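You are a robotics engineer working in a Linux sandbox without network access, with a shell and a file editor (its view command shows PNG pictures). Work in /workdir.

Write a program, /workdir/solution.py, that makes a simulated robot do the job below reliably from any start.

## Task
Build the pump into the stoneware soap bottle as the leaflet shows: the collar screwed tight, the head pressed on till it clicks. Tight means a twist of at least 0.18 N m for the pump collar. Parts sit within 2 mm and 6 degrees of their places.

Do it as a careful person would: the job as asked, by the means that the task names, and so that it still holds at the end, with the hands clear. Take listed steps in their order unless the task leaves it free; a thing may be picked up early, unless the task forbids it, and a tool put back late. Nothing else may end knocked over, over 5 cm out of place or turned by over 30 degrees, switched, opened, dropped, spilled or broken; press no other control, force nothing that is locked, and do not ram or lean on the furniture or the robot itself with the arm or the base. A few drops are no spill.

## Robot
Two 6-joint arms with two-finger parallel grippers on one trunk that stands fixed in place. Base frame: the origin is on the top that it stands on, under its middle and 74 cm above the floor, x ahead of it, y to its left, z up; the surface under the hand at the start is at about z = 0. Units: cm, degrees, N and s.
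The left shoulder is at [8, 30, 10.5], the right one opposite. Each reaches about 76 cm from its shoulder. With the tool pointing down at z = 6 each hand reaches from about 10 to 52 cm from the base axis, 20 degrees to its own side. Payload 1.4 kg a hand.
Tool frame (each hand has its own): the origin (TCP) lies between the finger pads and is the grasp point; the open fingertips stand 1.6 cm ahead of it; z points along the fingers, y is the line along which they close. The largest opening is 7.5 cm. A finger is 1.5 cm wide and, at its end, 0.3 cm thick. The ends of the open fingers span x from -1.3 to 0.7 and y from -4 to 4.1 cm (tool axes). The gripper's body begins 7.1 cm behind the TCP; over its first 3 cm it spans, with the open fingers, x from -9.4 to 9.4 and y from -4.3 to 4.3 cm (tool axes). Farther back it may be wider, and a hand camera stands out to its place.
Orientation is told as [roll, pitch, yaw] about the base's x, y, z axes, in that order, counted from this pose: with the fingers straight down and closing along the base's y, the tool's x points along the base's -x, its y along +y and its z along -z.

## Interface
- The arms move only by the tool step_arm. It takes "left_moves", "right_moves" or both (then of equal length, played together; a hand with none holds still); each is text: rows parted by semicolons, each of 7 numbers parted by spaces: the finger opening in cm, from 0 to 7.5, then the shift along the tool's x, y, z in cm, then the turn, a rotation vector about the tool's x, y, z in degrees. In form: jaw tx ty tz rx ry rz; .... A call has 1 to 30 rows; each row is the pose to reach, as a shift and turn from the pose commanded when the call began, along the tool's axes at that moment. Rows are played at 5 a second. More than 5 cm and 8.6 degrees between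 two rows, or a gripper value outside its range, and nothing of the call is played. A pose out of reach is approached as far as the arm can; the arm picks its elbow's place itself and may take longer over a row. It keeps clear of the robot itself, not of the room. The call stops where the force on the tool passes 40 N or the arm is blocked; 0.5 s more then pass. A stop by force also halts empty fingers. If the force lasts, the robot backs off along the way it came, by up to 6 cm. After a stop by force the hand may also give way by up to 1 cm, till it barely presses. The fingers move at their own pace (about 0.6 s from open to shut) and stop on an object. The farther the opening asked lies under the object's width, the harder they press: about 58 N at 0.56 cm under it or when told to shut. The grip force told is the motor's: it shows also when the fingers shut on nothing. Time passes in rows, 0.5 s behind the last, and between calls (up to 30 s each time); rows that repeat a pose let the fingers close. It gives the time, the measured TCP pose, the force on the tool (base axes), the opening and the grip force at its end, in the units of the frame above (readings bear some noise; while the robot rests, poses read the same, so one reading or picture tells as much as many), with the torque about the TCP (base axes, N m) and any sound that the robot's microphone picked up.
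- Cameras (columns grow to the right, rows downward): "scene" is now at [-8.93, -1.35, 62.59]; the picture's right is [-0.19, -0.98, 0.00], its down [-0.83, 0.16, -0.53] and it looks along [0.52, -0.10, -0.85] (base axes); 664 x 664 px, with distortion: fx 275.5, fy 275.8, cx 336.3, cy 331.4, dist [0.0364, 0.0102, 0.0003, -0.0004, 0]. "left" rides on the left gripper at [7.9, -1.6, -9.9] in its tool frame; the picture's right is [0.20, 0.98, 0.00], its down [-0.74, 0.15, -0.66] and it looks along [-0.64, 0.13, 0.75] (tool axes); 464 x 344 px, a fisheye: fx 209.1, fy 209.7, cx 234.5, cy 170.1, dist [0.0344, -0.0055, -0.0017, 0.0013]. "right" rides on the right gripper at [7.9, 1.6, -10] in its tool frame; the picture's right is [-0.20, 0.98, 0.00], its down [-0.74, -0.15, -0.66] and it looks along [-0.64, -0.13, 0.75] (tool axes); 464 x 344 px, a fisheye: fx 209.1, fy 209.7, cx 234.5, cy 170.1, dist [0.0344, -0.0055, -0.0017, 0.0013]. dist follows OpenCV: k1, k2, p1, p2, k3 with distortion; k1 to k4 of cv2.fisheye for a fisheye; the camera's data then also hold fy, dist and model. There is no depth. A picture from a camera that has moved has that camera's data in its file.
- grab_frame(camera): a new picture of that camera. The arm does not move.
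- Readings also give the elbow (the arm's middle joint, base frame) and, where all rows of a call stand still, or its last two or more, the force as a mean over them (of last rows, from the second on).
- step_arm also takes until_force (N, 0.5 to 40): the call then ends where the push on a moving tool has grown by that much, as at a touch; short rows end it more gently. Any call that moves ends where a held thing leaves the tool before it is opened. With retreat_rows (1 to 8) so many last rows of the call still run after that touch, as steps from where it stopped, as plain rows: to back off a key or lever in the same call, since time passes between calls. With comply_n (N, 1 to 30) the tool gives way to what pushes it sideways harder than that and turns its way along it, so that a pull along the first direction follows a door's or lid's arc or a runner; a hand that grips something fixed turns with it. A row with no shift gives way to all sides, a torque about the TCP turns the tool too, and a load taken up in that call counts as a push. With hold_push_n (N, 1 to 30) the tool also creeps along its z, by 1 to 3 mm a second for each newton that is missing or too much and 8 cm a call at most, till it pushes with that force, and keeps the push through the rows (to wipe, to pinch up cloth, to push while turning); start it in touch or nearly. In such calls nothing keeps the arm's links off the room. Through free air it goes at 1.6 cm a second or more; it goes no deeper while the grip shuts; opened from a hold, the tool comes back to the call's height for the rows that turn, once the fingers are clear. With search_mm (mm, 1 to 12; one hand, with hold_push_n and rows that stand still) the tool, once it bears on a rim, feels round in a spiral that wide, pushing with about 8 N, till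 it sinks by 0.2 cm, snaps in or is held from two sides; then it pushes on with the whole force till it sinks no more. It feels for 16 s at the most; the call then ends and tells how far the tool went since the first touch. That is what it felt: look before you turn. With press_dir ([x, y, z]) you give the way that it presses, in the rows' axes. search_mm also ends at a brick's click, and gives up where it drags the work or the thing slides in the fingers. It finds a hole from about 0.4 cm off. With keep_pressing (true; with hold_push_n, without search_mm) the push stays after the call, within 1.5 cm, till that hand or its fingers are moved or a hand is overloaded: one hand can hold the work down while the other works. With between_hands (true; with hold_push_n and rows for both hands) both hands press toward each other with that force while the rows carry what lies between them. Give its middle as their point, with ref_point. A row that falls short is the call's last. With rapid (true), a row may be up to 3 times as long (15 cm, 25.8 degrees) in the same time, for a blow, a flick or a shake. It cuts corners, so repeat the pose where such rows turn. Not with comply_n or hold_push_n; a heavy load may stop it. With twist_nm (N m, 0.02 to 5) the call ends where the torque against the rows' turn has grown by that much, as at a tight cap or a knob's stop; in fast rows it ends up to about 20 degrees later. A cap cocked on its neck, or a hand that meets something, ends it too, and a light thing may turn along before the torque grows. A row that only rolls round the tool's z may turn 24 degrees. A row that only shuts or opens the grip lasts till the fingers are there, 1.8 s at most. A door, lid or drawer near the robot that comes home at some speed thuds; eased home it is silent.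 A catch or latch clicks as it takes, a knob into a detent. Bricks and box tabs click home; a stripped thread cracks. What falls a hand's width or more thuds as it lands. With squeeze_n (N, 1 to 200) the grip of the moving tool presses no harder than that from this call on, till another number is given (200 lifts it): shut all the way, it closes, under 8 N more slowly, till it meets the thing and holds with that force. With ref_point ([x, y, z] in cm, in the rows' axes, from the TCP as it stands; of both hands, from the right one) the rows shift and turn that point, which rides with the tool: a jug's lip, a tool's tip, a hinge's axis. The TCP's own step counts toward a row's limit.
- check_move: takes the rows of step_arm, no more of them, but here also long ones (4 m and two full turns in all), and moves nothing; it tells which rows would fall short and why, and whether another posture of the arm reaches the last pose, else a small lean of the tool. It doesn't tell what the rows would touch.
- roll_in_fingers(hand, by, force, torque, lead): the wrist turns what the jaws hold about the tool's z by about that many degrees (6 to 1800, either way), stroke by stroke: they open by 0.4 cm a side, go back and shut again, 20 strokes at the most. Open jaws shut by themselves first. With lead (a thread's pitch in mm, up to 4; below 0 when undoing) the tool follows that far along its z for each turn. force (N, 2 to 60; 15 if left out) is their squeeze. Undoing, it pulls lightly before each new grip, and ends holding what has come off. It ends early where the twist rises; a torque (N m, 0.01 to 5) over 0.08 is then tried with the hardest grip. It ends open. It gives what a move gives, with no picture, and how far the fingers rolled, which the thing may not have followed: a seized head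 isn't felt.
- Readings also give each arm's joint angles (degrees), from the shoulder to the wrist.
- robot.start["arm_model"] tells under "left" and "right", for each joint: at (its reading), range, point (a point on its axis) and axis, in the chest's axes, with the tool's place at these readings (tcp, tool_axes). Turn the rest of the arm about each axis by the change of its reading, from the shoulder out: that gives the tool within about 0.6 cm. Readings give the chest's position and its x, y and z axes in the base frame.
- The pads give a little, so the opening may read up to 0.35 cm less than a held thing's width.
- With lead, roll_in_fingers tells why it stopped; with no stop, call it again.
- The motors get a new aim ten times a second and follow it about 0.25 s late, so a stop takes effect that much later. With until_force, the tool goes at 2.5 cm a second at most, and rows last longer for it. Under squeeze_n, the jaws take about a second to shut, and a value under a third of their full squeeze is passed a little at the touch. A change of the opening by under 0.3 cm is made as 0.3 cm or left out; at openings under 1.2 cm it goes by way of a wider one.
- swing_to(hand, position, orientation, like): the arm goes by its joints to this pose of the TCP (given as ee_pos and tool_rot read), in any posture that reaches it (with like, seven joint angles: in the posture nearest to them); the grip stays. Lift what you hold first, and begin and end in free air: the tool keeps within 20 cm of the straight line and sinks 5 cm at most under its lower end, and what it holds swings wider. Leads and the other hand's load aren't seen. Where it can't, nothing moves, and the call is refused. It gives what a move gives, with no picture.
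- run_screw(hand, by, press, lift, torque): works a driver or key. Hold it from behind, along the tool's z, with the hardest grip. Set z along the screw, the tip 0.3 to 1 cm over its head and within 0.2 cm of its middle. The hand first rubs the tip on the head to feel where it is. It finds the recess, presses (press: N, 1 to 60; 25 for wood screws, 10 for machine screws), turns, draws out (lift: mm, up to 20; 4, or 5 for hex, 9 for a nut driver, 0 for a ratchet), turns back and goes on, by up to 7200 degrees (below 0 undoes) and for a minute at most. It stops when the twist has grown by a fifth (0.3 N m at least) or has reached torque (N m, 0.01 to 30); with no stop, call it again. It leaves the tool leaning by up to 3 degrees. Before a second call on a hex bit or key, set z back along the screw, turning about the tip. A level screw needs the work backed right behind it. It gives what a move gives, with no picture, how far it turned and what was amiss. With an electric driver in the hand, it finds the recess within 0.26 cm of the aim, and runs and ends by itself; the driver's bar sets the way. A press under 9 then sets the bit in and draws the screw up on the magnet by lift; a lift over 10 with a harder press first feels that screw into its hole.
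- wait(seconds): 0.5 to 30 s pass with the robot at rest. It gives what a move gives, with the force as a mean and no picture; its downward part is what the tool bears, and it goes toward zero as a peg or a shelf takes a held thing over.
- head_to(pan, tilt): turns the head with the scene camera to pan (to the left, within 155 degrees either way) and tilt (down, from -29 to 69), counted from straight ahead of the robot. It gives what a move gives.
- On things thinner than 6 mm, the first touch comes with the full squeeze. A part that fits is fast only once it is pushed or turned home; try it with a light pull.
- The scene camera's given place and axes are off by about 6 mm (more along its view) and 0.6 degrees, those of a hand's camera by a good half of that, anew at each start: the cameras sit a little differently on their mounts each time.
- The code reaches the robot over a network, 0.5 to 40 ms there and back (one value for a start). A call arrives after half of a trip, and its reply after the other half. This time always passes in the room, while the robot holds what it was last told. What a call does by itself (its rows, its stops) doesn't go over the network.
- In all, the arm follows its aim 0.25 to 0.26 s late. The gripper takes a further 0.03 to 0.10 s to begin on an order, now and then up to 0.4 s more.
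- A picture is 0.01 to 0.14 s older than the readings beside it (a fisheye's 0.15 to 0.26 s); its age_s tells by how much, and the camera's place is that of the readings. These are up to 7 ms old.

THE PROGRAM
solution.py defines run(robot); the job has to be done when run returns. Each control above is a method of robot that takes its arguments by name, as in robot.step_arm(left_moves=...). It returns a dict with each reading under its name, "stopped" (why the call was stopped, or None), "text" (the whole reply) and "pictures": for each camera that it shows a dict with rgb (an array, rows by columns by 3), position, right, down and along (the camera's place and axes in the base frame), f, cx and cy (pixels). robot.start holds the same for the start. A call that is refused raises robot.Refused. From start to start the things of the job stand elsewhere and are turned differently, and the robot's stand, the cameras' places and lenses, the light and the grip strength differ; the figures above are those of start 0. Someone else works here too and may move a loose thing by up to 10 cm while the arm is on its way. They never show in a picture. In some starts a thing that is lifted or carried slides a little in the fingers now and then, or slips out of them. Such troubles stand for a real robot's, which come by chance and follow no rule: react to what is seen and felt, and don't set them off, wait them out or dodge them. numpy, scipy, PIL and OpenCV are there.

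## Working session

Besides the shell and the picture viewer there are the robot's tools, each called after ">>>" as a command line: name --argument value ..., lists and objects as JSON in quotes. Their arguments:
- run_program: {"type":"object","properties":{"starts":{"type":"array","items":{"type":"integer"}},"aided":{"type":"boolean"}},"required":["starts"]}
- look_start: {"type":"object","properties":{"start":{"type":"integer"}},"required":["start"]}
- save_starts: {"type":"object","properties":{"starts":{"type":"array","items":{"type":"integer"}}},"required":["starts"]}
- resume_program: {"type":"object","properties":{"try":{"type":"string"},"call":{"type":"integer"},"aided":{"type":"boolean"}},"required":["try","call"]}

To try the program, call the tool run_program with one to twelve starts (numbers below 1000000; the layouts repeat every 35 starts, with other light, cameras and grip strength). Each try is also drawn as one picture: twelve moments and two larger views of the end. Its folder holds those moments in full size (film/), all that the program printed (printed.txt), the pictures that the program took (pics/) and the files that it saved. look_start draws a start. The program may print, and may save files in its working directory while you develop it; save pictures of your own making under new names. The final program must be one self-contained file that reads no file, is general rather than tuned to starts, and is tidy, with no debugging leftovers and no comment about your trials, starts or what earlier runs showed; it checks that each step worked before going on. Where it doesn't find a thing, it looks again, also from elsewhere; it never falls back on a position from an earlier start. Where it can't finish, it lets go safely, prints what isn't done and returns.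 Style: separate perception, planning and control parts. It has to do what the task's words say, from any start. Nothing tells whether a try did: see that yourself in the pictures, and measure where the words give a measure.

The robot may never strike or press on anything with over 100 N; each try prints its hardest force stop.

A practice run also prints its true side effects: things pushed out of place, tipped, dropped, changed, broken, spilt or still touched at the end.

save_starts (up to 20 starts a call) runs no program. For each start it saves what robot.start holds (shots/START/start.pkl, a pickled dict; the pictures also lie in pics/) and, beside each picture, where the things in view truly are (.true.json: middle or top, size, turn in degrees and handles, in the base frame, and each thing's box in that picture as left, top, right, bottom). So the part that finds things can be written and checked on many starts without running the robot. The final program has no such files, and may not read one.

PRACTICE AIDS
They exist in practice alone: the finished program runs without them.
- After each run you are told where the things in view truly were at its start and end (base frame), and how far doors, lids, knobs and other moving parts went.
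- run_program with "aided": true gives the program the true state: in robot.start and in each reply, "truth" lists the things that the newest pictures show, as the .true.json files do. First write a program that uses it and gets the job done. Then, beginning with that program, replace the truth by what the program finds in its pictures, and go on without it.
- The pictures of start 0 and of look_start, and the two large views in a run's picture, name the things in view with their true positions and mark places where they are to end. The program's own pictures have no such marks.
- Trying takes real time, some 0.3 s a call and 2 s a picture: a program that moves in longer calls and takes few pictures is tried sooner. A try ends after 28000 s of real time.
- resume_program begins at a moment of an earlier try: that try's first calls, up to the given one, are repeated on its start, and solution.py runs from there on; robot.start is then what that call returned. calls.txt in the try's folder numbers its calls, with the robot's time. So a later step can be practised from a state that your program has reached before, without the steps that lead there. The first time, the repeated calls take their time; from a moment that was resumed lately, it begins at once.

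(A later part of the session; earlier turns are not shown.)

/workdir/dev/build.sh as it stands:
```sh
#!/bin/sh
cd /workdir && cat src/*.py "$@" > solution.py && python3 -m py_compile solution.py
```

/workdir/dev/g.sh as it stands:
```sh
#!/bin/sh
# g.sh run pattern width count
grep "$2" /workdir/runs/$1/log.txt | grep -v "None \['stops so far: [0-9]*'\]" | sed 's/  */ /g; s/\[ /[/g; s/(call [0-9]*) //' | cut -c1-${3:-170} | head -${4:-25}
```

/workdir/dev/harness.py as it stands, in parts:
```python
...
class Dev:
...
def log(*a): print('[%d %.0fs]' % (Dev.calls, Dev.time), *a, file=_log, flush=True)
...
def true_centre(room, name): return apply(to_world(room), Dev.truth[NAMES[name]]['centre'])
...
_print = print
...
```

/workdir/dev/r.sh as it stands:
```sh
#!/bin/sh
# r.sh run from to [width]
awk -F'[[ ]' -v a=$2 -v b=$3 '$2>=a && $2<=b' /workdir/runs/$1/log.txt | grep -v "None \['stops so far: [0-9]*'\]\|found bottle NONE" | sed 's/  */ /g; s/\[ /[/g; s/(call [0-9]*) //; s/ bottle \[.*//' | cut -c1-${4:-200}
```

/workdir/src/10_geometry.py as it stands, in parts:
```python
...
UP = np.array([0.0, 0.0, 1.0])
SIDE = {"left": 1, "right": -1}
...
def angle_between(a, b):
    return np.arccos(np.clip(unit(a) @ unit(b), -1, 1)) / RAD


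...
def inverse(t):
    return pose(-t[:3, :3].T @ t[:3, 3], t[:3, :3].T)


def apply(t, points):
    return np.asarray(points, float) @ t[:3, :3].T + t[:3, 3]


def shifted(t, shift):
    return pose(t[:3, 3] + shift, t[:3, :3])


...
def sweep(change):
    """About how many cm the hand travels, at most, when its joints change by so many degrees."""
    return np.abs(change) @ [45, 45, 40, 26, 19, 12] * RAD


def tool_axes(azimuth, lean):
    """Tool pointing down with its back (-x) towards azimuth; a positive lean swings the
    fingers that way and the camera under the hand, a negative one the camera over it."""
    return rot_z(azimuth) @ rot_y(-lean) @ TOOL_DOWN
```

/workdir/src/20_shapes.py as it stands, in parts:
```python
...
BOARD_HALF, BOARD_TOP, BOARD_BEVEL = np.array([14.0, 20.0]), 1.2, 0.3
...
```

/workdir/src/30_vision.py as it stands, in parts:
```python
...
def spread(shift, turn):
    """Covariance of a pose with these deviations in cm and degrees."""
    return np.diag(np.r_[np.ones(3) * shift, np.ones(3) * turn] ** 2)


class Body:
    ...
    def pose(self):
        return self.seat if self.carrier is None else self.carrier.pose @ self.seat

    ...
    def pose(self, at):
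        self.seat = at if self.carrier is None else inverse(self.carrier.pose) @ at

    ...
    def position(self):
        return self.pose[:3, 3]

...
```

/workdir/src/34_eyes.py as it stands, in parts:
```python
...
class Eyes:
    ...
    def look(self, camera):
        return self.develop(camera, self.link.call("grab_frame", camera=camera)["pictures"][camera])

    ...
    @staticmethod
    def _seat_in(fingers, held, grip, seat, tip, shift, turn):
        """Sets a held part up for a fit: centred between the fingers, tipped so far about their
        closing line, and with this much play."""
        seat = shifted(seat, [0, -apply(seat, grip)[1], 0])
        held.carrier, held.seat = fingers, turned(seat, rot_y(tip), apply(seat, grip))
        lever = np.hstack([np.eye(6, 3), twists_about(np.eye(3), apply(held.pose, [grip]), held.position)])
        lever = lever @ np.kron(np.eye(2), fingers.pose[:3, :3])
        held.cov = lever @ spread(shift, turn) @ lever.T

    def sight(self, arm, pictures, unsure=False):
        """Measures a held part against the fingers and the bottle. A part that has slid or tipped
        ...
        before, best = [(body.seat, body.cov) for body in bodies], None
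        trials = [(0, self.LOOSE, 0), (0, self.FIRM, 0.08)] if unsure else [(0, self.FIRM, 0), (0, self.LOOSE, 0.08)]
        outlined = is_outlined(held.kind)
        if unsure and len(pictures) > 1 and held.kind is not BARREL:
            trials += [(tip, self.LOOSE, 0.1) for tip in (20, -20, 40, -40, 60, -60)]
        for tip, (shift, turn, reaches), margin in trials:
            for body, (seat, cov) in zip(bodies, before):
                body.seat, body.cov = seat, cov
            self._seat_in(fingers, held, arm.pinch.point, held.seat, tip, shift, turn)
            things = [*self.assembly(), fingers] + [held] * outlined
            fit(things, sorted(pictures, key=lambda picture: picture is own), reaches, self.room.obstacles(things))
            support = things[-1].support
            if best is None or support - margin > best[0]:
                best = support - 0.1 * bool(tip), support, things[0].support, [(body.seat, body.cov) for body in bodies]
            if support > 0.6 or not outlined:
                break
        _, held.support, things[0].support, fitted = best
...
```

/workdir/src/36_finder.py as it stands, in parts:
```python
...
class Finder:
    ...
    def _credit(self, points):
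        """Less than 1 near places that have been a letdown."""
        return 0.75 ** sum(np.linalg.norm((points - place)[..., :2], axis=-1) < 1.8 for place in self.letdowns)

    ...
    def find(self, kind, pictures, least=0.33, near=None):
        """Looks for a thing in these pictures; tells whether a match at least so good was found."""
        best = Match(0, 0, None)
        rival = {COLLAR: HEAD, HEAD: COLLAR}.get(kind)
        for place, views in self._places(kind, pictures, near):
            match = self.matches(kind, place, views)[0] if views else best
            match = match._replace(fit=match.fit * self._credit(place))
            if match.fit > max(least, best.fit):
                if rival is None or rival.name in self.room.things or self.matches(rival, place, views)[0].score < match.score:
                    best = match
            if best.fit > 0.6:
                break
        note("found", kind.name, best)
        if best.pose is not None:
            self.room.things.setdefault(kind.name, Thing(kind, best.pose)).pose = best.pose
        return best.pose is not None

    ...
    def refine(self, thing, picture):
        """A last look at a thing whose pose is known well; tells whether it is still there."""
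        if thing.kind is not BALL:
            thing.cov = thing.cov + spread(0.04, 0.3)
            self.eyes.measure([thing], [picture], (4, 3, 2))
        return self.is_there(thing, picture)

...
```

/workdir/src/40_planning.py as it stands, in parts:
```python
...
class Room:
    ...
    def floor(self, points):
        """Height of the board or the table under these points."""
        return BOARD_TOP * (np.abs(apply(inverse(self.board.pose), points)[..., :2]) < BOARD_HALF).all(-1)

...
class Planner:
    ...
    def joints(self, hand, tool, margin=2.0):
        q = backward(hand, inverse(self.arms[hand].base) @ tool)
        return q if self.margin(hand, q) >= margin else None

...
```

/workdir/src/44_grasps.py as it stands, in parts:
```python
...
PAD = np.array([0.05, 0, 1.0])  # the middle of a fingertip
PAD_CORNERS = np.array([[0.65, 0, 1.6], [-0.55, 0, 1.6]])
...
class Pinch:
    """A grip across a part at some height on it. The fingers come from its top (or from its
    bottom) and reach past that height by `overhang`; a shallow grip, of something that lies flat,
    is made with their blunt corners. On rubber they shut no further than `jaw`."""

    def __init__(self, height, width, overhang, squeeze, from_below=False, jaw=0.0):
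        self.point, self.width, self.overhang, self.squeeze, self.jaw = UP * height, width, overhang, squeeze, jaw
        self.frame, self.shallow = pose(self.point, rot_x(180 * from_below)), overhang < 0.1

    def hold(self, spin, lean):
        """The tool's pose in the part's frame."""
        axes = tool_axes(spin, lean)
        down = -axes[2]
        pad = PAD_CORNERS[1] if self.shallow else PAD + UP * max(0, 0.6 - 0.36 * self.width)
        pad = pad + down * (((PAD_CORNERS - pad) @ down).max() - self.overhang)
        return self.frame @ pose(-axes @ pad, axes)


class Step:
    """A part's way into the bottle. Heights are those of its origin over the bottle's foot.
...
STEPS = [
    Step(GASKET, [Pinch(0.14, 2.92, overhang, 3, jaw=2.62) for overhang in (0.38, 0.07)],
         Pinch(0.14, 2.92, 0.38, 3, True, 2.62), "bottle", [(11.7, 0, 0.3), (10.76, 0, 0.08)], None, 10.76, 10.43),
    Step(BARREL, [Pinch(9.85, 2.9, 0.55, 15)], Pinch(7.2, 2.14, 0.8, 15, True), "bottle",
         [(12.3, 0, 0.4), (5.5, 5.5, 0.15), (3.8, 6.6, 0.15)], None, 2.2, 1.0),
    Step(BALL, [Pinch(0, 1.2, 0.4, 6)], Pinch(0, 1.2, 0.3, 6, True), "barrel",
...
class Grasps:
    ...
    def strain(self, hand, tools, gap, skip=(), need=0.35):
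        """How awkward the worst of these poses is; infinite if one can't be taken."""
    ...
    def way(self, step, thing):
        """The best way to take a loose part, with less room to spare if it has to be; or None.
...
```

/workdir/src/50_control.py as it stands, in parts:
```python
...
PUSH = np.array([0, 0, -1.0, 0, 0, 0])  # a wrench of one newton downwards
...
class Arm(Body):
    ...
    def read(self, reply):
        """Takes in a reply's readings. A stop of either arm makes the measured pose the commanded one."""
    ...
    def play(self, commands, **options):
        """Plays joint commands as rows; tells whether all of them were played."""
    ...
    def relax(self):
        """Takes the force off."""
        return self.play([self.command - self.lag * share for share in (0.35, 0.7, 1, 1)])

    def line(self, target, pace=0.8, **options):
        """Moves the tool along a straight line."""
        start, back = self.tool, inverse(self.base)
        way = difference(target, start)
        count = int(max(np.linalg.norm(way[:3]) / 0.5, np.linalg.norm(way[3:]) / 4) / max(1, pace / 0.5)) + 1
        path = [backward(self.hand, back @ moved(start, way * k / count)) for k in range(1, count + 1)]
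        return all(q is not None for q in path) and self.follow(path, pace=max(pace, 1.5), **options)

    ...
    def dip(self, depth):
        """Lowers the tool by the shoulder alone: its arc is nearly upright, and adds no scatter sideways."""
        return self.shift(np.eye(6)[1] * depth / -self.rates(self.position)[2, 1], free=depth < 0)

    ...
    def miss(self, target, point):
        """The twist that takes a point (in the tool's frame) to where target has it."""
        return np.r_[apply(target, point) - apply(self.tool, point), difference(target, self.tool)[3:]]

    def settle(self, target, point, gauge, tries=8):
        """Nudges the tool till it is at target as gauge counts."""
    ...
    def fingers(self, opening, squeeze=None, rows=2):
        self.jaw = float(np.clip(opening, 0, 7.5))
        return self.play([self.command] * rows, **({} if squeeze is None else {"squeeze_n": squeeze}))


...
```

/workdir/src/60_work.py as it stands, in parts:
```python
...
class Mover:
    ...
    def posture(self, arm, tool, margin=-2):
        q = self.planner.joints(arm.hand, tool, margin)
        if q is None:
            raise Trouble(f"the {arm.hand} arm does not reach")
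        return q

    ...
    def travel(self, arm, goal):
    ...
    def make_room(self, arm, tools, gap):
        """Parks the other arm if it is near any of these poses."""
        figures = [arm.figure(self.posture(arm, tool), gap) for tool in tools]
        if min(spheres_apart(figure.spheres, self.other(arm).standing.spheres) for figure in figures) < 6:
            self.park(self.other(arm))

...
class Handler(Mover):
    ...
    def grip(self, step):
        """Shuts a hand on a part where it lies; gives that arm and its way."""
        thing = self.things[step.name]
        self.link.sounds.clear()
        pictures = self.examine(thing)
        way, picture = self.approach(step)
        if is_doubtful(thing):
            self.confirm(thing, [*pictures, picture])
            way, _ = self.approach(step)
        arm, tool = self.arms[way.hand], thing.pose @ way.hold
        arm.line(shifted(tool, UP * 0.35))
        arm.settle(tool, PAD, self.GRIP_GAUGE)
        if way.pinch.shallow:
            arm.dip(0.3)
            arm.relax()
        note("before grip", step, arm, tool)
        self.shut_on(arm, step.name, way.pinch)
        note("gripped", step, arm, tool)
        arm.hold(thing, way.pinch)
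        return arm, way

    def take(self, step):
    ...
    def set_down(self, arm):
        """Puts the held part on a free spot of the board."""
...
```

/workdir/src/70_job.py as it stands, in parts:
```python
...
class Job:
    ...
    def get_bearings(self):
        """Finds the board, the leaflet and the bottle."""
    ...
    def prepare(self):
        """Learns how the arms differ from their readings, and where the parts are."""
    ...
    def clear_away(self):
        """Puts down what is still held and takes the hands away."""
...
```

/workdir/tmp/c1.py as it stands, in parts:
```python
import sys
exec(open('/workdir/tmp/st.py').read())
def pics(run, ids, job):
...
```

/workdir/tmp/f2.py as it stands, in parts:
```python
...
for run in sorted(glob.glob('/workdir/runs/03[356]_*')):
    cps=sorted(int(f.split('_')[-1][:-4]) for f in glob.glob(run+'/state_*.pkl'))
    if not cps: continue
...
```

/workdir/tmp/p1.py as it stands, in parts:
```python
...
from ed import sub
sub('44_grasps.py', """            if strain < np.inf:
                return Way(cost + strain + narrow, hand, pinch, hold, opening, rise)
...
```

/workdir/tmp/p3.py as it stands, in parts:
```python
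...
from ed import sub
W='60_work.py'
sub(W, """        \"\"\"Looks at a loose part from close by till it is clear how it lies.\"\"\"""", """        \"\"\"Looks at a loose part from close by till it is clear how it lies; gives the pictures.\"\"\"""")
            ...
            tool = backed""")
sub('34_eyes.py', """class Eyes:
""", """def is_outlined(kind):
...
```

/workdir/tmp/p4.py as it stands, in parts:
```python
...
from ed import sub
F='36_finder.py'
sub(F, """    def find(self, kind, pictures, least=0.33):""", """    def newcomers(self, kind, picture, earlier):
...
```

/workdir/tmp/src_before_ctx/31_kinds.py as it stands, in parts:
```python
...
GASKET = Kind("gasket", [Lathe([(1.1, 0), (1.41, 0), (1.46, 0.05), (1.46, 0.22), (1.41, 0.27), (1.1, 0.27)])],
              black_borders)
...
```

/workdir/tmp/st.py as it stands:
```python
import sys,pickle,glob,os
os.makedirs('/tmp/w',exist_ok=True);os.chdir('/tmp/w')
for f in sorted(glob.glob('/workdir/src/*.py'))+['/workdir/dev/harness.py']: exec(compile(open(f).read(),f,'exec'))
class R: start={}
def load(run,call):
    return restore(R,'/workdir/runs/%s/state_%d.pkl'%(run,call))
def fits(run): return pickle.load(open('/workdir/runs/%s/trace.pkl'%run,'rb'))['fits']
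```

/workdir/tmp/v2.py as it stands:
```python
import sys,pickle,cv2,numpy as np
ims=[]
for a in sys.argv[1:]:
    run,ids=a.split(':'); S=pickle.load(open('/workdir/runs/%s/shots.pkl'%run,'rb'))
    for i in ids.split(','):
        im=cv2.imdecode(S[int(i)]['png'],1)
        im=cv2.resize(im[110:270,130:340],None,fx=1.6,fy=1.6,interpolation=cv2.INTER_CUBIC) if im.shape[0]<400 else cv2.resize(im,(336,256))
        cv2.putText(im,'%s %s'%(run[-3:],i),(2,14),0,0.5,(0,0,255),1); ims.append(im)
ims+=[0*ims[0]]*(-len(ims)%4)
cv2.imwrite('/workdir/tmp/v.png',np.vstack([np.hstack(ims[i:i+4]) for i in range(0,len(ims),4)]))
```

```bash
cd /workdir; for r in 1 4 12 20; do echo $r; sh dev/g.sh 037_start$r "WAY gasket\|gripped gasket\|before grip\|SHUT\|SAYS\|CARRIED" 75 40 | sed 's/gasket //; s/ q \[.*//; s/ open .*//; s/^\[\([0-9]*\) [0-9]*s\]/\1/; s/before grip pad off/B/; s/gripped pad off/G/' | tr '\n' ';' | cut -c1-1400; echo; done
```

```text
1
41 WAY cost 0.2 left 0 lean 15;48 B [0.07 0.05 -0.02] gap 4.23;50 SHUT pic 29 gap 2.83 F [-0.9 -1.1 1.4];50 G [0.1 0.22 -0.2 ] gap 2.83;55 CARRIED 0 gap 2.83 support 0.91 err [-0.08 0.21 0.05] T2;67 WAY cost 2.0 right 1 lean 23;76 B [-0.16 -0.06 -0.22] gap 4.23;78 SAYS the fingers did not get hold of the gasket;84 WAY cost 1.9 right 1 lean 23;97 B [-0.06 0.01 -0.1 ] gap 4.27;99 SHUT pic 42 gap 2.48 F [0. -0.3 0.4];99 G [-0.05 0.05 -0.11] gap 2.48;102 SAYS the has not come up with the fingers;120 WAY cost 1.9 right 1 lean 23;130 B [0.03 -0.02 -0.11] gap 4.27;132 SHUT pic 56 gap 2.62 F [-0.3 -0.3 -0.6];132 G [0.04 -0.04 -0.1 ] gap 2.62;135 SAYS the has not come up with the fingers;156 WAY cost 1.9 right 1 lean 23;165 B [-0.09 0.07 -0.09] gap 4.2;167 SHUT pic 72 gap 2.62 F [-0.5 0.9 0.2];167 G [-0.14 0.06 -0.1 ] gap 2.62;170 SAYS the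 has not come up with the fingers;208 WAY cost 1.8 right 1 lean 23;217 B [-0.05 -0.03 -0.2 ] gap 4.2;219 SHUT pic 99 gap 2.62 F [0.4 -0.6 -0.4];219 G [-0.06 -0.02 -0.19] gap 2.62;222 SAYS the has not come up with the fingers;

4
42 WAY cost 0.3 right 0 lean 23;57 B [0.12 -0.1 -0.1 ] gap 4.26;59 SHUT pic 30 gap 2.88 F [0.8 0.7 0.1];59 G [0.23 -0.25 -0.11] gap 2.88;65 CARRIED 0 gap 2.88 support 0.65 err [-0.14 -0.06 -0.05];76 WAY cost 1.9 right 1 lean 23;84 B [-0.12 -0.07 0.05] gap 4.16;86 SHUT pic 38 gap 2.62 F [-1.1 0.5 0.1];86 G [-0.06 -0.09 0.05] gap 2.62;89 SAYS the has not come up with the fingers;94 WAY cost 1.9 right 1 lean 23;104 B [-0.01 -0.08 0.07] gap 4.21;106 SAYS the fingers did not get hold of the gasket;151 SAYS no hand can get at the gasket;191 SAYS the is not where it was seen;231 SAYS the is not where it was seen;

12
40 WAY cost 0.2 right 0 lean 15;48 B [-0.05 0.02 -0.09] gap 4.19;50 SHUT pic 29 gap 2.82 F [0.8 0.5 0.5];50 G [-0.09 -0.01 -0.09] gap 2.82;55 CARRIED 0 gap 2.82 support 0.80 err [-0.19 0.06 0.14] T2;65 WAY cost 2.0 left 1 lean 23;79 B [-0.14 -0.03 -0.17] gap 4.25;81 SHUT pic 38 gap 2.64 F [1.3 -0.9 1. ];81 G [-0.11 -0.03 -0.1 ] gap 2.64;84 SAYS the has not come up with the fingers;91 WAY cost 2.1 left 1 lean 23;102 B [0.05 0.06 0.01] gap 4.22;104 SAYS the fingers did not get hold of the gasket;123 WAY cost 1.8 left 1 lean 23;134 B [-0.02 0.05 -0.12] gap 4.28;136 SHUT pic 59 gap 2.48 F [1.9 -0.2 0. ];136 G [-0.08 0.01 -0.11] gap 2.48;148 SAYS the has slipped out of the fingers;169 WAY cost 1.7 left 1 lean 23;183 B [0.09 0.07 -0.08] gap 4.28;185 SHUT pic 80 gap 2.6 F [0.1 -0.5 -0.3];185 G [0.19 -0.11 -0.04] gap 2.6;191 CARRIED 4 gap 2.6 support 0.73 err [-0.04 0.2 -0.34] T3;191 SAYS there is no place to put the gasket;197 CARRIED 5 gap 2.6 support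 0.80 err [-0.05 0.24 -0.45] T5;

20
40 WAY cost 0.2 left 0 lean 15;46 B [0.04 0.03 0. ] gap 4.2;48 SHUT pic 29 gap 2.84 F [0.4 0.3 1.3];48 G [0.03 -0.02 -0.08] gap 2.84;53 CARRIED 0 gap 2.84 support 0.71 err [-0.09 0.2 0.07];66 WAY cost 2.2 left 1 lean 15;83 B [-0.04 0.02 0.09] gap 4.24;85 SHUT pic 39 gap 2.65 F [-0.4 -0.5 0.2];85 G [-0.03 0.06 0.04] gap 2.65;88 SAYS the has not come up with the fingers;96 WAY cost 2.1 left 1 lean 15;114 B [-0.01 -0.15 0.09] gap 4.24;116 SHUT pic 47 gap 2.48 F [1.6 -0.7 -0.2];116 G [0.06 -0.03 0.04] gap 2.48;119 SAYS the has not come up with the fingers;140 WAY cost 1.9 left 1 lean 15;153 B [0. -0.1 0.04] gap 4.24;155 SAYS the fingers did not get hold of the gasket;178 WAY cost 2.2 left 1 lean 15;196 B [-0.08 -0.22 0.13] gap 4.25;198 SHUT pic 80 gap 2.54 F [1.5 -2.1 1.3];198 G [-0.03 -0.21 0.05] gap 2.54;201 SAYS the has not come up with the fingers;223 WAY cost 2.1 left 1 lean 15;239 B [-0.01 -0.09 -0.07] gap 4.21;241 SAYS the fingers did not get hold of the gasket;
```

```bash
cd /workdir; sed -i 's/im\[110:270,130:340\],None,fx=1.6,fy=1.6/im[130:210,182:287],None,fx=3.2,fy=3.2/' tmp/v2.py; python3 tmp/v2.py 037_start1:29,42,56,99 037_start12:29,38,59,80 037_start20:29,39,47,80; sh dev/r.sh 037_start4 106 240 150 | grep -v "measured\|fill" | head -40
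```

```text
[106 190s] SAYS the fingers did not get hold of the gasket
[112 200s] newcomer gasket [26.73 -1.02 1.6 ] 0.16
[115 206s] found gasket NONE
[115 206s] newcomer gasket [26.33 7.59 1.6 ] 0.05
[120 216s] found gasket NONE
[120 216s] newcomer gasket [29.59 -3.11 1.6 ] 0.02
[120 216s] newcomer gasket [20.74 -4.94 0.4 ] 0.01
[120 216s] found gasket NONE
[133 246s] found gasket NONE
[144 269s] found gasket fit 0.35 at [10.29 -28.64 0.16] t7 err [-18.06 -27.14 -1.11]
[147 277s] rival gasket score 0.60 fit 0.37 t7 -> t10 support 0.12
[151 287s] rival gasket score 1.06 fit 0.32 t8 -> t15 support 0.11
[151 287s] SAYS no hand can get at the gasket
[156 306s] newcomer gasket [26.73 -1.02 1.6 ] 0.16
[159 311s] found gasket NONE
[159 311s] newcomer gasket [26.35 7.39 1.6 ] 0.04
[164 321s] found gasket NONE
[164 321s] newcomer gasket [29.59 -3.11 1.6 ] 0.02
[164 321s] newcomer gasket [20.74 -4.94 0.4 ] 0.01
[164 321s] found gasket NONE
[175 338s] found gasket NONE
[188 369s] found gasket NONE
[191 375s] SAYS the gasket is not where it was seen
[196 382s] newcomer gasket [26.75 -1.22 1.6 ] 0.16
[199 386s] found gasket NONE
[199 386s] newcomer gasket [26.3 7.79 1.6 ] 0.04
[204 395s] found gasket NONE
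[204 395s] newcomer gasket [30.24 -1.82 1.6 ] 0.01
[204 395s] newcomer gasket [20.45 -11.02 0.4 ] 0.0
[204 395s] found gasket NONE
[216 421s] found gasket NONE
[228 445s] found gasket NONE
[231 451s] SAYS the gasket is not where it was seen
[235 458s] END TRUE bottle origin [0. 0. 0.] tilt 0 yaw 82.0
[235 458s] END TRUE gasket origin [-11.6 1.7 0.07] tilt 0 yaw -63.0
[235 458s] END TRUE barrel origin [5.2 -7.9 -4.39] tilt 84 yaw -165.0
[235 458s] END TRUE ball origin [-10.6 -5.3 1.7] tilt 0 yaw -83.0
[235 458s] END TRUE spring origin [-8.9 19. 0. ] tilt 0 yaw 54.0
[235 458s] END TRUE piston origin [-7.1 -3.7 0.01] tilt 0 yaw 15.0
[235 458s] END TRUE collar origin [-10.5 -15.6 0.04] tilt 0 yaw 35.0
```

View /workdir/tmp/v.png

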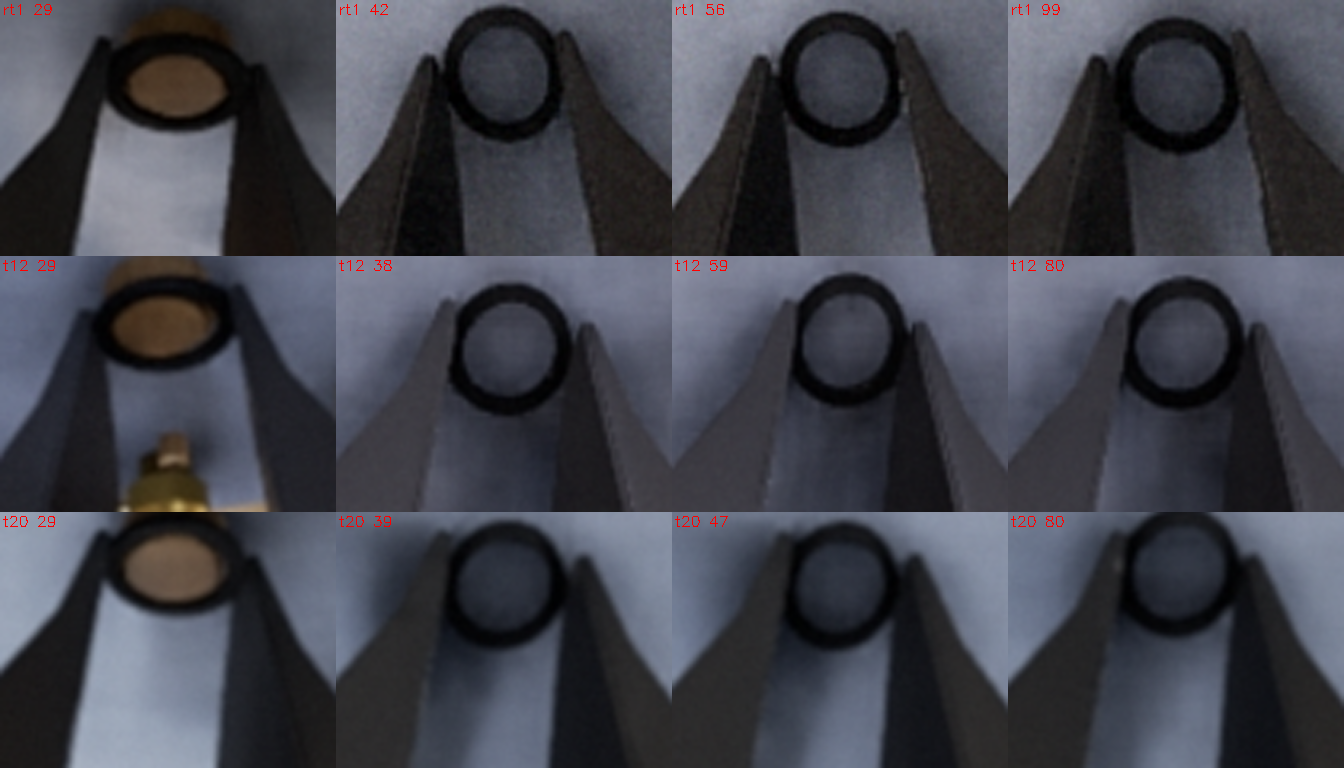

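```bash
cd /workdir; python3 tmp/v2.py 037_start1:30,43,57,100 037_start12:39,60,81,82; sh dev/g.sh 037_start1 "gasket 0\.[0-3]" 170 4; sh dev/g.sh 037_start12 "gasket 0\.[0-3]" 170 4; sh dev/g.sh 037_start7 "found gasket\|newcomer\|SAYS" 120 30 | tail -18
```

```text
[101 176s] measured #7 pics [43] | bottle 0.94/217 t0.1 err [-0.11 0. 0. ] | gasket 0.21/95 t0.7 err [-0.39 0.1 2.83]
[134 230s] measured #10 pics [57] | bottle 0.92/221 t0.1 err [-0.13 0.02 0. ] | gasket 0.18/99 t0.2 err [-0.55 0.05 3.04]
[169 288s] measured #13 pics [73] | bottle 0.87/237 t0.0 err [-0.14 0.02 0. ] | gasket 0.15/100 t0.1 err [-0.71 -0.08 2.94]
[221 374s] measured #16 pics [100] | bottle 0.95/206 t0.1 err [-0.14 0.03 -0. ] | gasket 0.20/99 t1.3 err [-0.43 0.16 2.9 ]
[83 138s] measured #5 pics [39] | bottle 0.83/243 t0.0 err [0.01 0.2 0.01] | gasket 0.11/97 t0.2 err [-0.41 -0.23 2.59]
[148 251s] measured #12 pics [64, 65] | bottle 0.70/227 t0.1 err [-0.03 0.03 -0. ] | gasket 0.07/200 t65.6 err [-3.88 12.49 18.11]
[136 225s] found gasket NONE
[136 225s] newcomer gasket [27.79 19.89 1.6 ] 0.06
[139 228s] found gasket NONE
[139 228s] newcomer gasket [30.26 8.3 1.6 ] 0.02
[139 228s] newcomer gasket [37.57 24.34 1.6 ] 0.01
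[139 228s] found gasket NONE
[150 249s] found gasket NONE
[161 271s] found gasket fit 0.36 at [34.98 27.88 1.98] t34 err [4.9 17.62 0.69]
[167 282s] SAYS the gasket is not where it was seen
[172 291s] newcomer gasket [28.84 11.69 1.6 ] 0.13
[175 295s] found gasket NONE
[175 295s] newcomer gasket [27.79 19.89 1.6 ] 0.06
[178 299s] found gasket NONE
[178 299s] newcomer gasket [30.26 8.3 1.6 ] 0.02
[178 299s] newcomer gasket [37.57 24.34 1.6 ] 0.01
[178 299s] found gasket NONE
[190 323s] found gasket NONE
[203 358s] found gasket NONE
```

View /workdir/tmp/v.png

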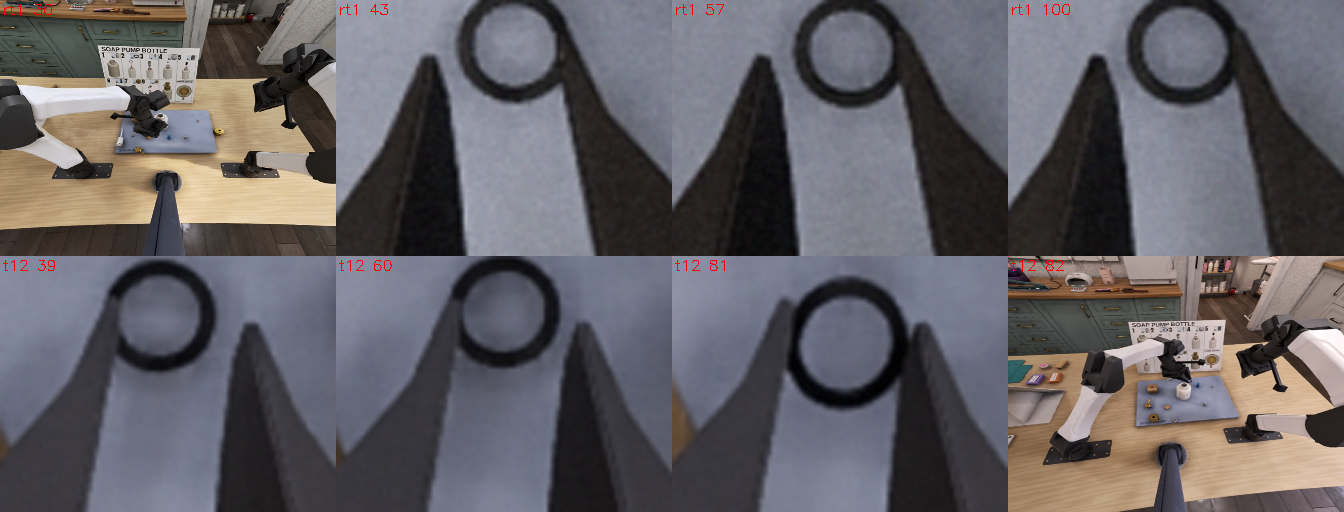

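```bash
cd /workdir; cat > dev/x6.py <<'E'

# practice only: ways to take the flat gasket
VARIANTS = [('across0', 0, 0, 2.62, 3, 0), ('acrossPress', -22.5, 0, 2.62, 3, 8), ('acrossDeep', -22.5, 0, 2.0, 10, 0), ('wall-22', -22.5, 1.28, 0, 10, 0),
            ('wall0', 0, 1.28, 0, 10, 0), ('across+22', 22.5, 0, 2.62, 3, 0), ('acrossMid', -22.5, 0, 2.62, 3, -1), ('wall-22P', -22.5, 1.28, 0, 10, 4)]
def run_job(self):
    self.get_bearings(); self.prepare(); step, W = STEPS[0], self.worker; Dev.worker = W; Dev.tag = 'gasket'
    arm = W.take(step); W.sight(arm, True); W.set_down(arm); t = self.room.things['gasket']
    for name, lean, side, jaw, squeeze, press in VARIANTS * 2:
      try:
        self.eyes.look(arm.hand); c = true_centre(self.room, 'gasket'); t.pose = pose([*c[:2], self.room.floor(c)])
        if Dev.truth['neck gasket']['tilt'] % 180 > 5: log('TILTED'); break
        best = None
        for hand, spin in itertools.product(SIDE, range(0, 360, 15)):
            axes = tool_axes(spin, lean); corner = np.array([0.05, 0, 1.6]) if lean == 0 else PAD_CORNERS[int(lean < 0)]
            tool = pose(t.position + UP * 0.07 + axes @ ([0.3 * (press < 0) - 0.15 * (lean < 0) * 0, side, 0] - corner - [0.6 * (press < 0), 0, 0]), axes)
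            tool = shifted(tool, UP * (t.position[2] + 0.07 - apply(tool, PAD_CORNERS)[:, 2].min()))
            cost = W.grasps.strain(hand, [tool, shifted(tool, UP * 2.5)], 4.2, [t], 0.2) + 3 * (hand != arm.hand)
            if cost < np.inf: cost += sweep(W.planner.joints(hand, tool) - self.arms[hand].angles) / 200
            if best is None or cost < best[0]: best = cost, hand, tool
        if best[0] == np.inf: log('NOWAY', name); continue
        arm = self.arms[best[1]]; hold = inverse(t.pose) @ best[2]; opening = 1.3 if side else 4.2
        W.make_room(arm, [best[2]], opening); arm.fingers(opening, 200)
        W.travel(arm, W.posture(arm, shifted(best[2], UP * 2.2)))
        t.cov = spread([0.15, 0.15, 0.03], 0.5); self.finder.refine(t, self.eyes.look(arm.hand))
        tool = pose(t.position) @ hold
        arm.line(shifted(tool, UP * 0.4)); arm.settle(shifted(tool, UP * 0.1), PAD, W.GRIP_GAUGE)
        z0 = arm.miss(tool, PAD)[2]; arm.dip(0.45); z1, f1 = arm.miss(tool, PAD)[2], arm.force[2]
        arm.press(PUSH * press) if press > 0 else arm.relax()
        z2, f2 = arm.miss(tool, PAD)[2], arm.force[2]
        arm.fingers(jaw, squeeze, 8); gap = arm.gap
        if press > 0: arm.relax()
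        p0 = self.eyes.look(arm.hand)
        arm.line(shifted(arm.tool, UP * 2.5)); p = self.eyes.look(arm.hand); T = Dev.truth['neck gasket']
        log('VARIANT', name, 'UP' if T['centre'][2] > 2.5 else 'no', 'gap %.2f %.2f z %.2f %.2f %.2f f %.1f %.1f' % (gap, arm.gap, -z0, -z1, -z2, f1, f2), 'tilt', T['tilt'], 'pic', p0.index, p.index)
        if T['centre'][2] > 2.5: arm.line(shifted(tool, UP * 0.2))
        arm.fingers(opening, 200, 4); arm.line(shifted(tool, UP * 3.5))
      except Trouble as error: log('T', error)
    self.clear_away()
Job.run = run_job
E
python3 - <<'E'
import sys; sys.path.insert(0,'tmp'); from ed import sub
sub('36_finder.py','''            match = match._replace(fit=match.fit * self._credit(place))
''','''            match = match._replace(fit=match.fit * (self._credit(place) if near is None else 1))
''')
E
sh dev/build.sh dev/harness.py dev/x6.py
```

```text
(no output)
```

>>> run_program --starts '[1,7,20]' --aided true

```text
start 1: the program ran to its end; ended at 453 s after 336 calls; force stops 0; side effects: none; picture: runs/038_start1/film.png
truly, at the start (base frame, cm): stoneware bottle middle [30.0, 2.7, 6.4], turned -34.0 degrees; neck gasket middle [22.9, 7.9, 2.3], turned -90.0 degrees; pump barrel middle [22.5, 18.9, 2.2], turned -87.0 degrees; valve ball middle [22.3, -7.6, 2.9], turned -90.0 degrees; pump spring middle [38.3, 16.6, 2.3], turned -81.0 degrees; pump piston middle [22.3, -0.7, 3.0], turned 64.0 degrees; pump collar middle [26.4, -22.0, 1.5], turned -12.0 degrees; pump head middle [14.1, 10.1, 2.3], turned -48.0 degrees; soap pump leaflet middle [59.4, 7.7, 13.3], turned -93.0 degrees; blue work board middle [28.3, 0.3, 2.4], turned -90.0 degrees; salts carton middle [49.5, 60.5, 1.0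], turned -175.0 degrees; nail brush middle [61.0, 60.5, 1.1], turned 170.0 degrees; lavender soap middle [49.0, 68.5, 1.1], turned 175.0 degrees
truly, at the end (base frame, cm): stoneware bottle middle [29.1, -6.6, 6.4], turned -39.0 degrees; neck gasket middle [31.5, 3.3, 1.4], turned -150.0 degrees; pump barrel middle [22.5, 18.9, 2.2], turned -87.0 degrees; valve ball middle [22.3, -7.6, 2.9], turned -90.0 degrees; pump spring middle [38.3, 16.6, 2.3], turned -81.0 degrees; pump piston middle [22.3, -0.7, 3.0], turned 64.0 degrees; pump collar middle [26.4, -22.0, 1.5], turned -12.0 degrees; pump head middle [14.1, 10.1, 2.3], turned -48.0 degrees; blue work board middle [28.3, 0.3, 2.4], turned -90.0 degrees; soap pump leaflet middle [59.4, 7.7, 13.3], turned -93.0 degrees; salts carton middle [49.5, 60.5, 1.0], turned -175.0 degrees; boat funnel middle [4.5, 63.5, 2.2], turned -90.0 degrees; upper deck middle [13.5, 70.0, 1.0], turned -90.0 degrees
the bottle has been moved

start 7: the program ran to its end; ended at 461 s after 332 calls; force stops 0; side effects: none; picture: runs/038_start7/film.png
truly, at the start (base frame, cm): stoneware bottle middle [37.9, 10.7, 6.4], turned -3.0 degrees; neck gasket middle [27.5, 19.5, 2.3], turned -90.0 degrees; pump barrel middle [46.1, -6.8, 2.2], turned -96.0 degrees; valve ball middle [27.0, 4.0, 2.9], turned -90.0 degrees; pump spring middle [17.5, 12.5, 1.1], turned -93.0 degrees; pump piston middle [32.8, 16.9, 3.0], turned -162.0 degrees; pump collar middle [32.9, 24.4, 2.7], turned -127.0 degrees; pump head middle [21.3, 19.8, 2.3], turned -108.0 degrees; blue work board middle [33.0, 12.0, 2.4], turned -90.0 degrees; soap pump leaflet middle [59.3, 17.5, 13.3], turned -90.0 degrees
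truly, at the end (base frame, cm): stoneware bottle middle [37.9, 10.7, 6.4], turned -3.0 degrees; neck gasket middle [33.8, 4.7, 1.4], turned 151.0 degrees; pump barrel middle [46.2, -6.8, 2.2], turned -96.0 degrees; valve ball middle [27.0, 4.0, 2.9], turned -90.0 degrees; pump spring middle [17.5, 12.5, 1.1], turned -93.0 degrees; pump piston middle [32.8, 16.9, 3.0], turned -162.0 degrees; pump collar middle [32.9, 24.4, 2.7], turned -127.0 degrees; pump head middle [21.3, 19.8, 2.3], turned -108.0 degrees; blue work board middle [33.0, 12.0, 2.4], turned -90.0 degrees; soap pump leaflet middle [59.3, 17.5, 13.3], turned -90.0 degrees

start 20: the program ran to its end; ended at 440 s after 323 calls; force stops 0; side effects: none; picture: runs/038_start20/film.png
truly, at the start (base frame, cm): stoneware bottle middle [39.5, 7.6, 6.4], turned 45.0 degrees; neck gasket middle [28.4, 10.9, 2.3], turned -93.0 degrees; pump barrel middle [27.0, 19.5, 2.2], turned -9.0 degrees; valve ball middle [27.1, -4.6, 2.9], turned -93.0 degrees; pump spring middle [22.8, -7.5, 2.3], turned 8.0 degrees; pump piston middle [30.0, 1.8, 3.0], turned 144.0 degrees; pump collar middle [26.5, -19.0, 1.5], turned 53.0 degrees; pump head middle [31.7, -9.2, 2.3], turned 157.0 degrees; blue work board middle [33.5, 3.1, 2.4], turned -93.0 degrees; soap pump leaflet middle [63.7, 7.4, 13.3], turned -95.0 degrees; salts carton middle [54.5, 60.5, 1.0], turned -175.0 degrees; nail brush middle [66.0, 60.5, 1.1], turned 170.0 degrees; lavender soap middle [54.0, 68.5, 1.1], turned 175.0 degrees
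truly, at the end (base frame, cm): stoneware bottle middle [39.5, 7.6, 6.4], turned 45.0 degrees; neck gasket middle [42.2, 0.2, 1.4], turned -121.0 degrees; pump barrel middle [27.1, 19.5, 2.2], turned -9.0 degrees; valve ball middle [27.1, -4.6, 2.9], turned -93.0 degrees; pump spring middle [22.8, -7.5, 2.3], turned 8.0 degrees; pump piston middle [30.0, 1.8, 3.0], turned 144.0 degrees; pump collar middle [26.5, -19.0, 1.5], turned 53.0 degrees; pump head middle [31.7, -9.2, 2.3], turned 157.0 degrees; blue work board middle [33.5, 3.1, 2.4], turned -93.0 degrees; soap pump leaflet middle [63.7, 7.4, 13.3], turned -95.0 degrees; salts carton middle [54.5, 60.5, 1.0], turned -175.0 degrees; upper deck middle [18.5, 70.0, 1.0], turned -90.0 degrees
```

```bash
cd /workdir; grep -h "VARIANT\|NOWAY\|TILTED\|\] T \|Error" runs/038_start*/log.txt | sed 's/^\[[^]]*\] //; s/VARIANT //' | sort -s -k1,1
```

```text
NOWAY across+22
across+22 no gap 2.45 2.42 z 0.05 -0.19 -0.14 f 1.4 1.0 tilt 0 pic 61 62
across+22 no gap 2.48 2.45 z 0.12 -0.20 -0.15 f 1.8 0.5 tilt 0 pic 101 102
across+22 UP gap 2.46 2.45 z 0.12 -0.15 -0.08 f 1.9 1.2 tilt 0 pic 95 96
across+22 UP gap 2.44 2.45 z 0.07 -0.02 0.02 f 3.0 0.7 tilt 0 pic 59 60
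across+22 UP gap 2.46 2.46 z 0.03 -0.03 0.01 f 2.8 0.9 tilt 1 pic 99 100
across0 no gap 2.45 2.73 z 0.06 -0.13 -0.16 f 0.7 0.1 tilt 0 pic 36 37
across0 no gap 2.59 2.59 z 0.16 -0.19 -0.17 f 0.7 -0.1 tilt 0 pic 76 77
across0 UP gap 2.46 2.45 z 0.15 0.03 0.11 f 1.9 1.9 tilt 0 pic 34 35
across0 no gap 2.44 2.73 z 0.13 0.02 0.12 f 2.2 1.4 tilt 0 pic 70 71
across0 no gap 2.74 2.44 z 0.04 -0.11 -0.07 f 4.3 0.7 tilt 0 pic 34 35
across0 no gap 2.59 2.58 z 0.05 -0.09 -0.05 f 2.5 0.2 tilt 0 pic 74 75
acrossDeep UP gap 1.89 1.89 z 0.08 -0.16 -0.10 f 2.1 1.1 tilt 1 pic 46 47
acrossDeep UP gap 2.03 2.03 z 0.09 -0.25 -0.20 f 2.0 0.0 tilt 1 pic 86 87
acrossDeep UP gap 1.89 1.89 z 0.16 0.06 0.18 f 2.2 0.8 tilt 1 pic 44 45
acrossDeep UP gap 1.86 1.86 z 0.10 0.01 0.11 f 1.8 1.3 tilt 1 pic 80 81
acrossDeep UP gap 1.87 1.87 z 0.04 -0.06 -0.01 f 3.5 1.0 tilt 0 pic 44 45
acrossDeep UP gap 2.02 2.02 z 0.14 -0.00 0.03 f 2.3 0.0 tilt 0 pic 84 85
acrossMid no gap 2.45 2.45 z 0.11 -0.16 -0.07 f 2.4 0.4 tilt 0 pic 66 67
acrossMid no gap 2.45 2.45 z 0.07 -0.19 -0.14 f 1.9 -0.4 tilt 0 pic 106 107
acrossMid no gap 2.46 2.44 z 0.06 0.02 0.12 f 2.8 0.4 tilt 0 pic 60 61
acrossMid no gap 2.63 2.61 z 0.11 0.04 0.10 f 1.1 0.1 tilt 0 pic 100 101
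acrossMid no gap 2.47 2.45 z 0.09 -0.05 -0.02 f 2.2 0.5 tilt 0 pic 64 65
acrossMid no gap 2.58 2.56 z 0.14 -0.06 -0.02 f 2.2 -0.5 tilt 0 pic 104 105
acrossPress no gap 2.97 2.52 z 0.09 -0.20 -0.34 f 1.8 8.4 tilt 0 pic 41 42
acrossPress no gap 3.92 2.59 z 0.13 -0.14 -0.32 f 1.8 9.6 tilt 0 pic 81 82
acrossPress no gap 3.63 2.57 z 0.14 0.07 -0.08 f 2.7 10.2 tilt 0 pic 39 40
acrossPress no gap 3.96 2.67 z 0.09 -0.12 -0.28 f 2.0 9.5 tilt 0 pic 75 76
acrossPress no gap 4.00 2.69 z 0.08 -0.11 -0.13 f 3.6 9.1 tilt 0 pic 39 40
acrossPress no gap 3.62 2.58 z 0.15 -0.06 -0.12 f 1.4 9.7 tilt 0 pic 79 80
wall-22 UP gap 0.17 0.17 z 0.15 -0.08 -0.13 f 1.3 0.5 tilt 0 pic 51 52
wall-22 UP gap 0.17 0.17 z 0.17 -0.20 -0.16 f 2.0 0.5 tilt 2 pic 91 92
wall-22 UP gap 0.16 0.16 z 0.04 -0.06 0.01 f 2.1 0.6 tilt 2 pic 49 50
wall-22 UP gap 0.15 0.15 z 0.16 0.01 0.08 f 2.5 0.9 tilt 1 pic 85 86
wall-22 UP gap 0.14 0.14 z 0.04 -0.07 -0.03 f 2.0 0.1 tilt 1 pic 49 50
wall-22 UP gap 0.12 0.16 z 0.05 -0.06 -0.02 f 2.5 0.6 tilt 1 pic 89 90
wall-22P UP gap 0.14 0.14 z 0.10 -0.15 -0.25 f 2.1 5.5 tilt 0 pic 71 72
wall-22P UP gap 0.14 0.14 z 0.14 -0.17 -0.25 f 2.4 4.5 tilt 3 pic 111 112
wall-22P no gap 0.19 0.00 z 0.12 0.04 0.00 f 3.3 6.4 tilt 0 pic 65 66
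wall-22P UP gap 0.13 0.13 z 0.03 -0.03 -0.09 f 3.5 6.7 tilt 3 pic 105 106
wall-22P UP gap 0.14 0.14 z 0.13 -0.08 -0.08 f 2.5 6.6 tilt 0 pic 69 70
wall-22P UP gap 0.16 0.16 z 0.08 -0.07 -0.11 f 1.8 6.1 tilt 0 pic 109 110
wall0 UP gap 0.21 0.24 z 0.10 -0.20 -0.20 f 1.2 0.6 tilt 1 pic 56 57
wall0 UP gap 0.21 0.24 z 0.10 -0.27 -0.23 f 0.7 -0.4 tilt 1 pic 96 97
wall0 UP gap 0.24 0.24 z 0.13 -0.03 0.07 f 2.3 1.6 tilt 0 pic 54 55
wall0 UP gap 0.23 0.23 z 0.09 -0.03 0.09 f 1.1 1.0 tilt 1 pic 90 91
wall0 UP gap 0.22 0.22 z 0.08 -0.08 -0.04 f 2.9 0.5 tilt 1 pic 54 55
wall0 UP gap 0.22 0.22 z 0.10 -0.12 -0.08 f 1.5 -0.9 tilt 3 pic 94 95
```

```bash
cd /workdir; cat > tmp/e1.py <<'E'
import sys; sys.path.insert(0,'tmp'); from ed import sub
sub('44_grasps.py','''    is made with their blunt corners. On rubber they shut no further than `jaw`."""

    def __init__(self, height, width, overhang, squeeze, from_below=False, jaw=0.0):
        self.point, self.width, self.overhang, self.squeeze, self.jaw = UP * height, width, overhang, squeeze, jaw
''','''    is made with their blunt corners. Across a rubber ring they shut no further than `jaw`.
    A ring that is taken by its wall has its axis `aside` from between them."""

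    def __init__(self, height, width, overhang, squeeze, from_below=False, jaw=0.0, aside=0.0):
        self.point, self.width, self.overhang = UP * height, width, overhang
        self.squeeze, self.jaw, self.aside = squeeze, jaw, aside
''')
sub('44_grasps.py','''        return self.frame @ pose(-axes @ pad, axes)
''','''        return self.frame @ pose(-axes @ (pad + [0, self.aside, 0]), axes)
''')
sub('44_grasps.py','''    Step(GASKET, [Pinch(0.14, 2.92, overhang, 3, jaw=2.62) for overhang in (0.38, 0.07)],
         Pinch(0.14, 2.92, 0.38, 3, True, 2.62), "bottle", [(11.7, 0, 0.3), (10.76, 0, 0.08)], None, 10.76, 10.43),
''','''    Step(GASKET, [Pinch(0.14, 0.36, 0.07, 10, aside=1.28), Pinch(0.14, 2.92, 0.38, 3, jaw=2.62)],
         Pinch(0.14, 0.36, 0.45, 10, True, aside=1.28), "bottle", [(11.7, 0, 0.3), (10.76, 0, 0.08)], None, 10.76, 10.43),
''')
sub('34_eyes.py','''    def _seat_in(fingers, held, grip, seat, tip, shift, turn):
        """Sets a held part up for a fit: centred between the fingers, tipped so far about their
        closing line, and with this much play."""
        seat = shifted(seat, [0, -apply(seat, grip)[1], 0])
''','''    def _seat_in(fingers, held, pinch, tip, shift, turn):
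        """Sets a held part up for a fit: squarely between the fingers, tipped so far about their
        closing line, and with this much play."""
        grip = pinch.point
        seat = shifted(held.seat, [0, pinch.aside - apply(held.seat, grip)[1], 0])
''')
sub('34_eyes.py','self._seat_in(fingers, held, arm.pinch.point, held.seat, tip, shift, turn)','self._seat_in(fingers, held, arm.pinch, tip, shift, turn)')
sub('60_work.py','''            arm.dip(0.3)
            arm.relax()
''','''            arm.dip(0.35)
            arm.relax()
''')
E
python3 tmp/e1.py; cat > tmp/f3.py <<'E'
exec(open('/workdir/tmp/st.py').read())
def log(*a): pass
for run in sorted(glob.glob('/workdir/runs/03[56]_*'))[::2]:
    cp=min(int(f.split('_')[-1][:-4]) for f in glob.glob(run+'/state_*.pkl'))
    job=load(run.split('/')[-1],cp); G=job.worker.grasps; st=STEPS[0]; t=job.room.things['gasket']; out=[]
    for at in (t.pose, pose([27,5,BOARD_TOP]), pose([22,-27,0])):
        t.pose=at; t0=time.time(); w=G.way(st,t)
        out.append('None' if w is None else '%s %.1f %s lean %.0f %.1fs'%(w.hand[0],w.cost,'spare' if w.pinch is st.spare else st.pinches.index(w.pinch),angle_between(w.hold[:3,2],-UP),time.time()-t0))
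    _print(run[-4:],' | '.join(out))
E
python3 tmp/f3.py
```

```text
t108 r 0.2 1 lean 15 3.0s | l 3.3 0 lean 30 4.6s | None
t123 r 0.2 1 lean 15 3.3s | r 4.8 0 lean 30 4.5s | None
t129 r 0.2 1 lean 15 3.5s | l 1.5 0 lean 30 5.8s | r 1.8 0 lean 30 5.2s
t135 r 0.3 1 lean 23 2.5s | r 2.7 0 lean 30 4.6s | r 2.7 1 lean 30 11.3s
t141 r 0.2 1 lean 15 3.7s | l 3.0 0 lean 30 5.7s | r 1.8 0 lean 30 5.0s
t146 l 0.3 1 lean 23 3.0s | l 1.6 1 lean 23 6.9s | r 1.8 0 lean 30 4.3s
t149 r 0.2 1 lean 15 3.7s | r 1.8 0 lean 30 5.2s | r 1.8 0 lean 30 4.4s
t157 l 0.3 1 lean 23 2.8s | r 2.4 0 lean 30 4.4s | r 2.0 0 lean 30 3.8s
```

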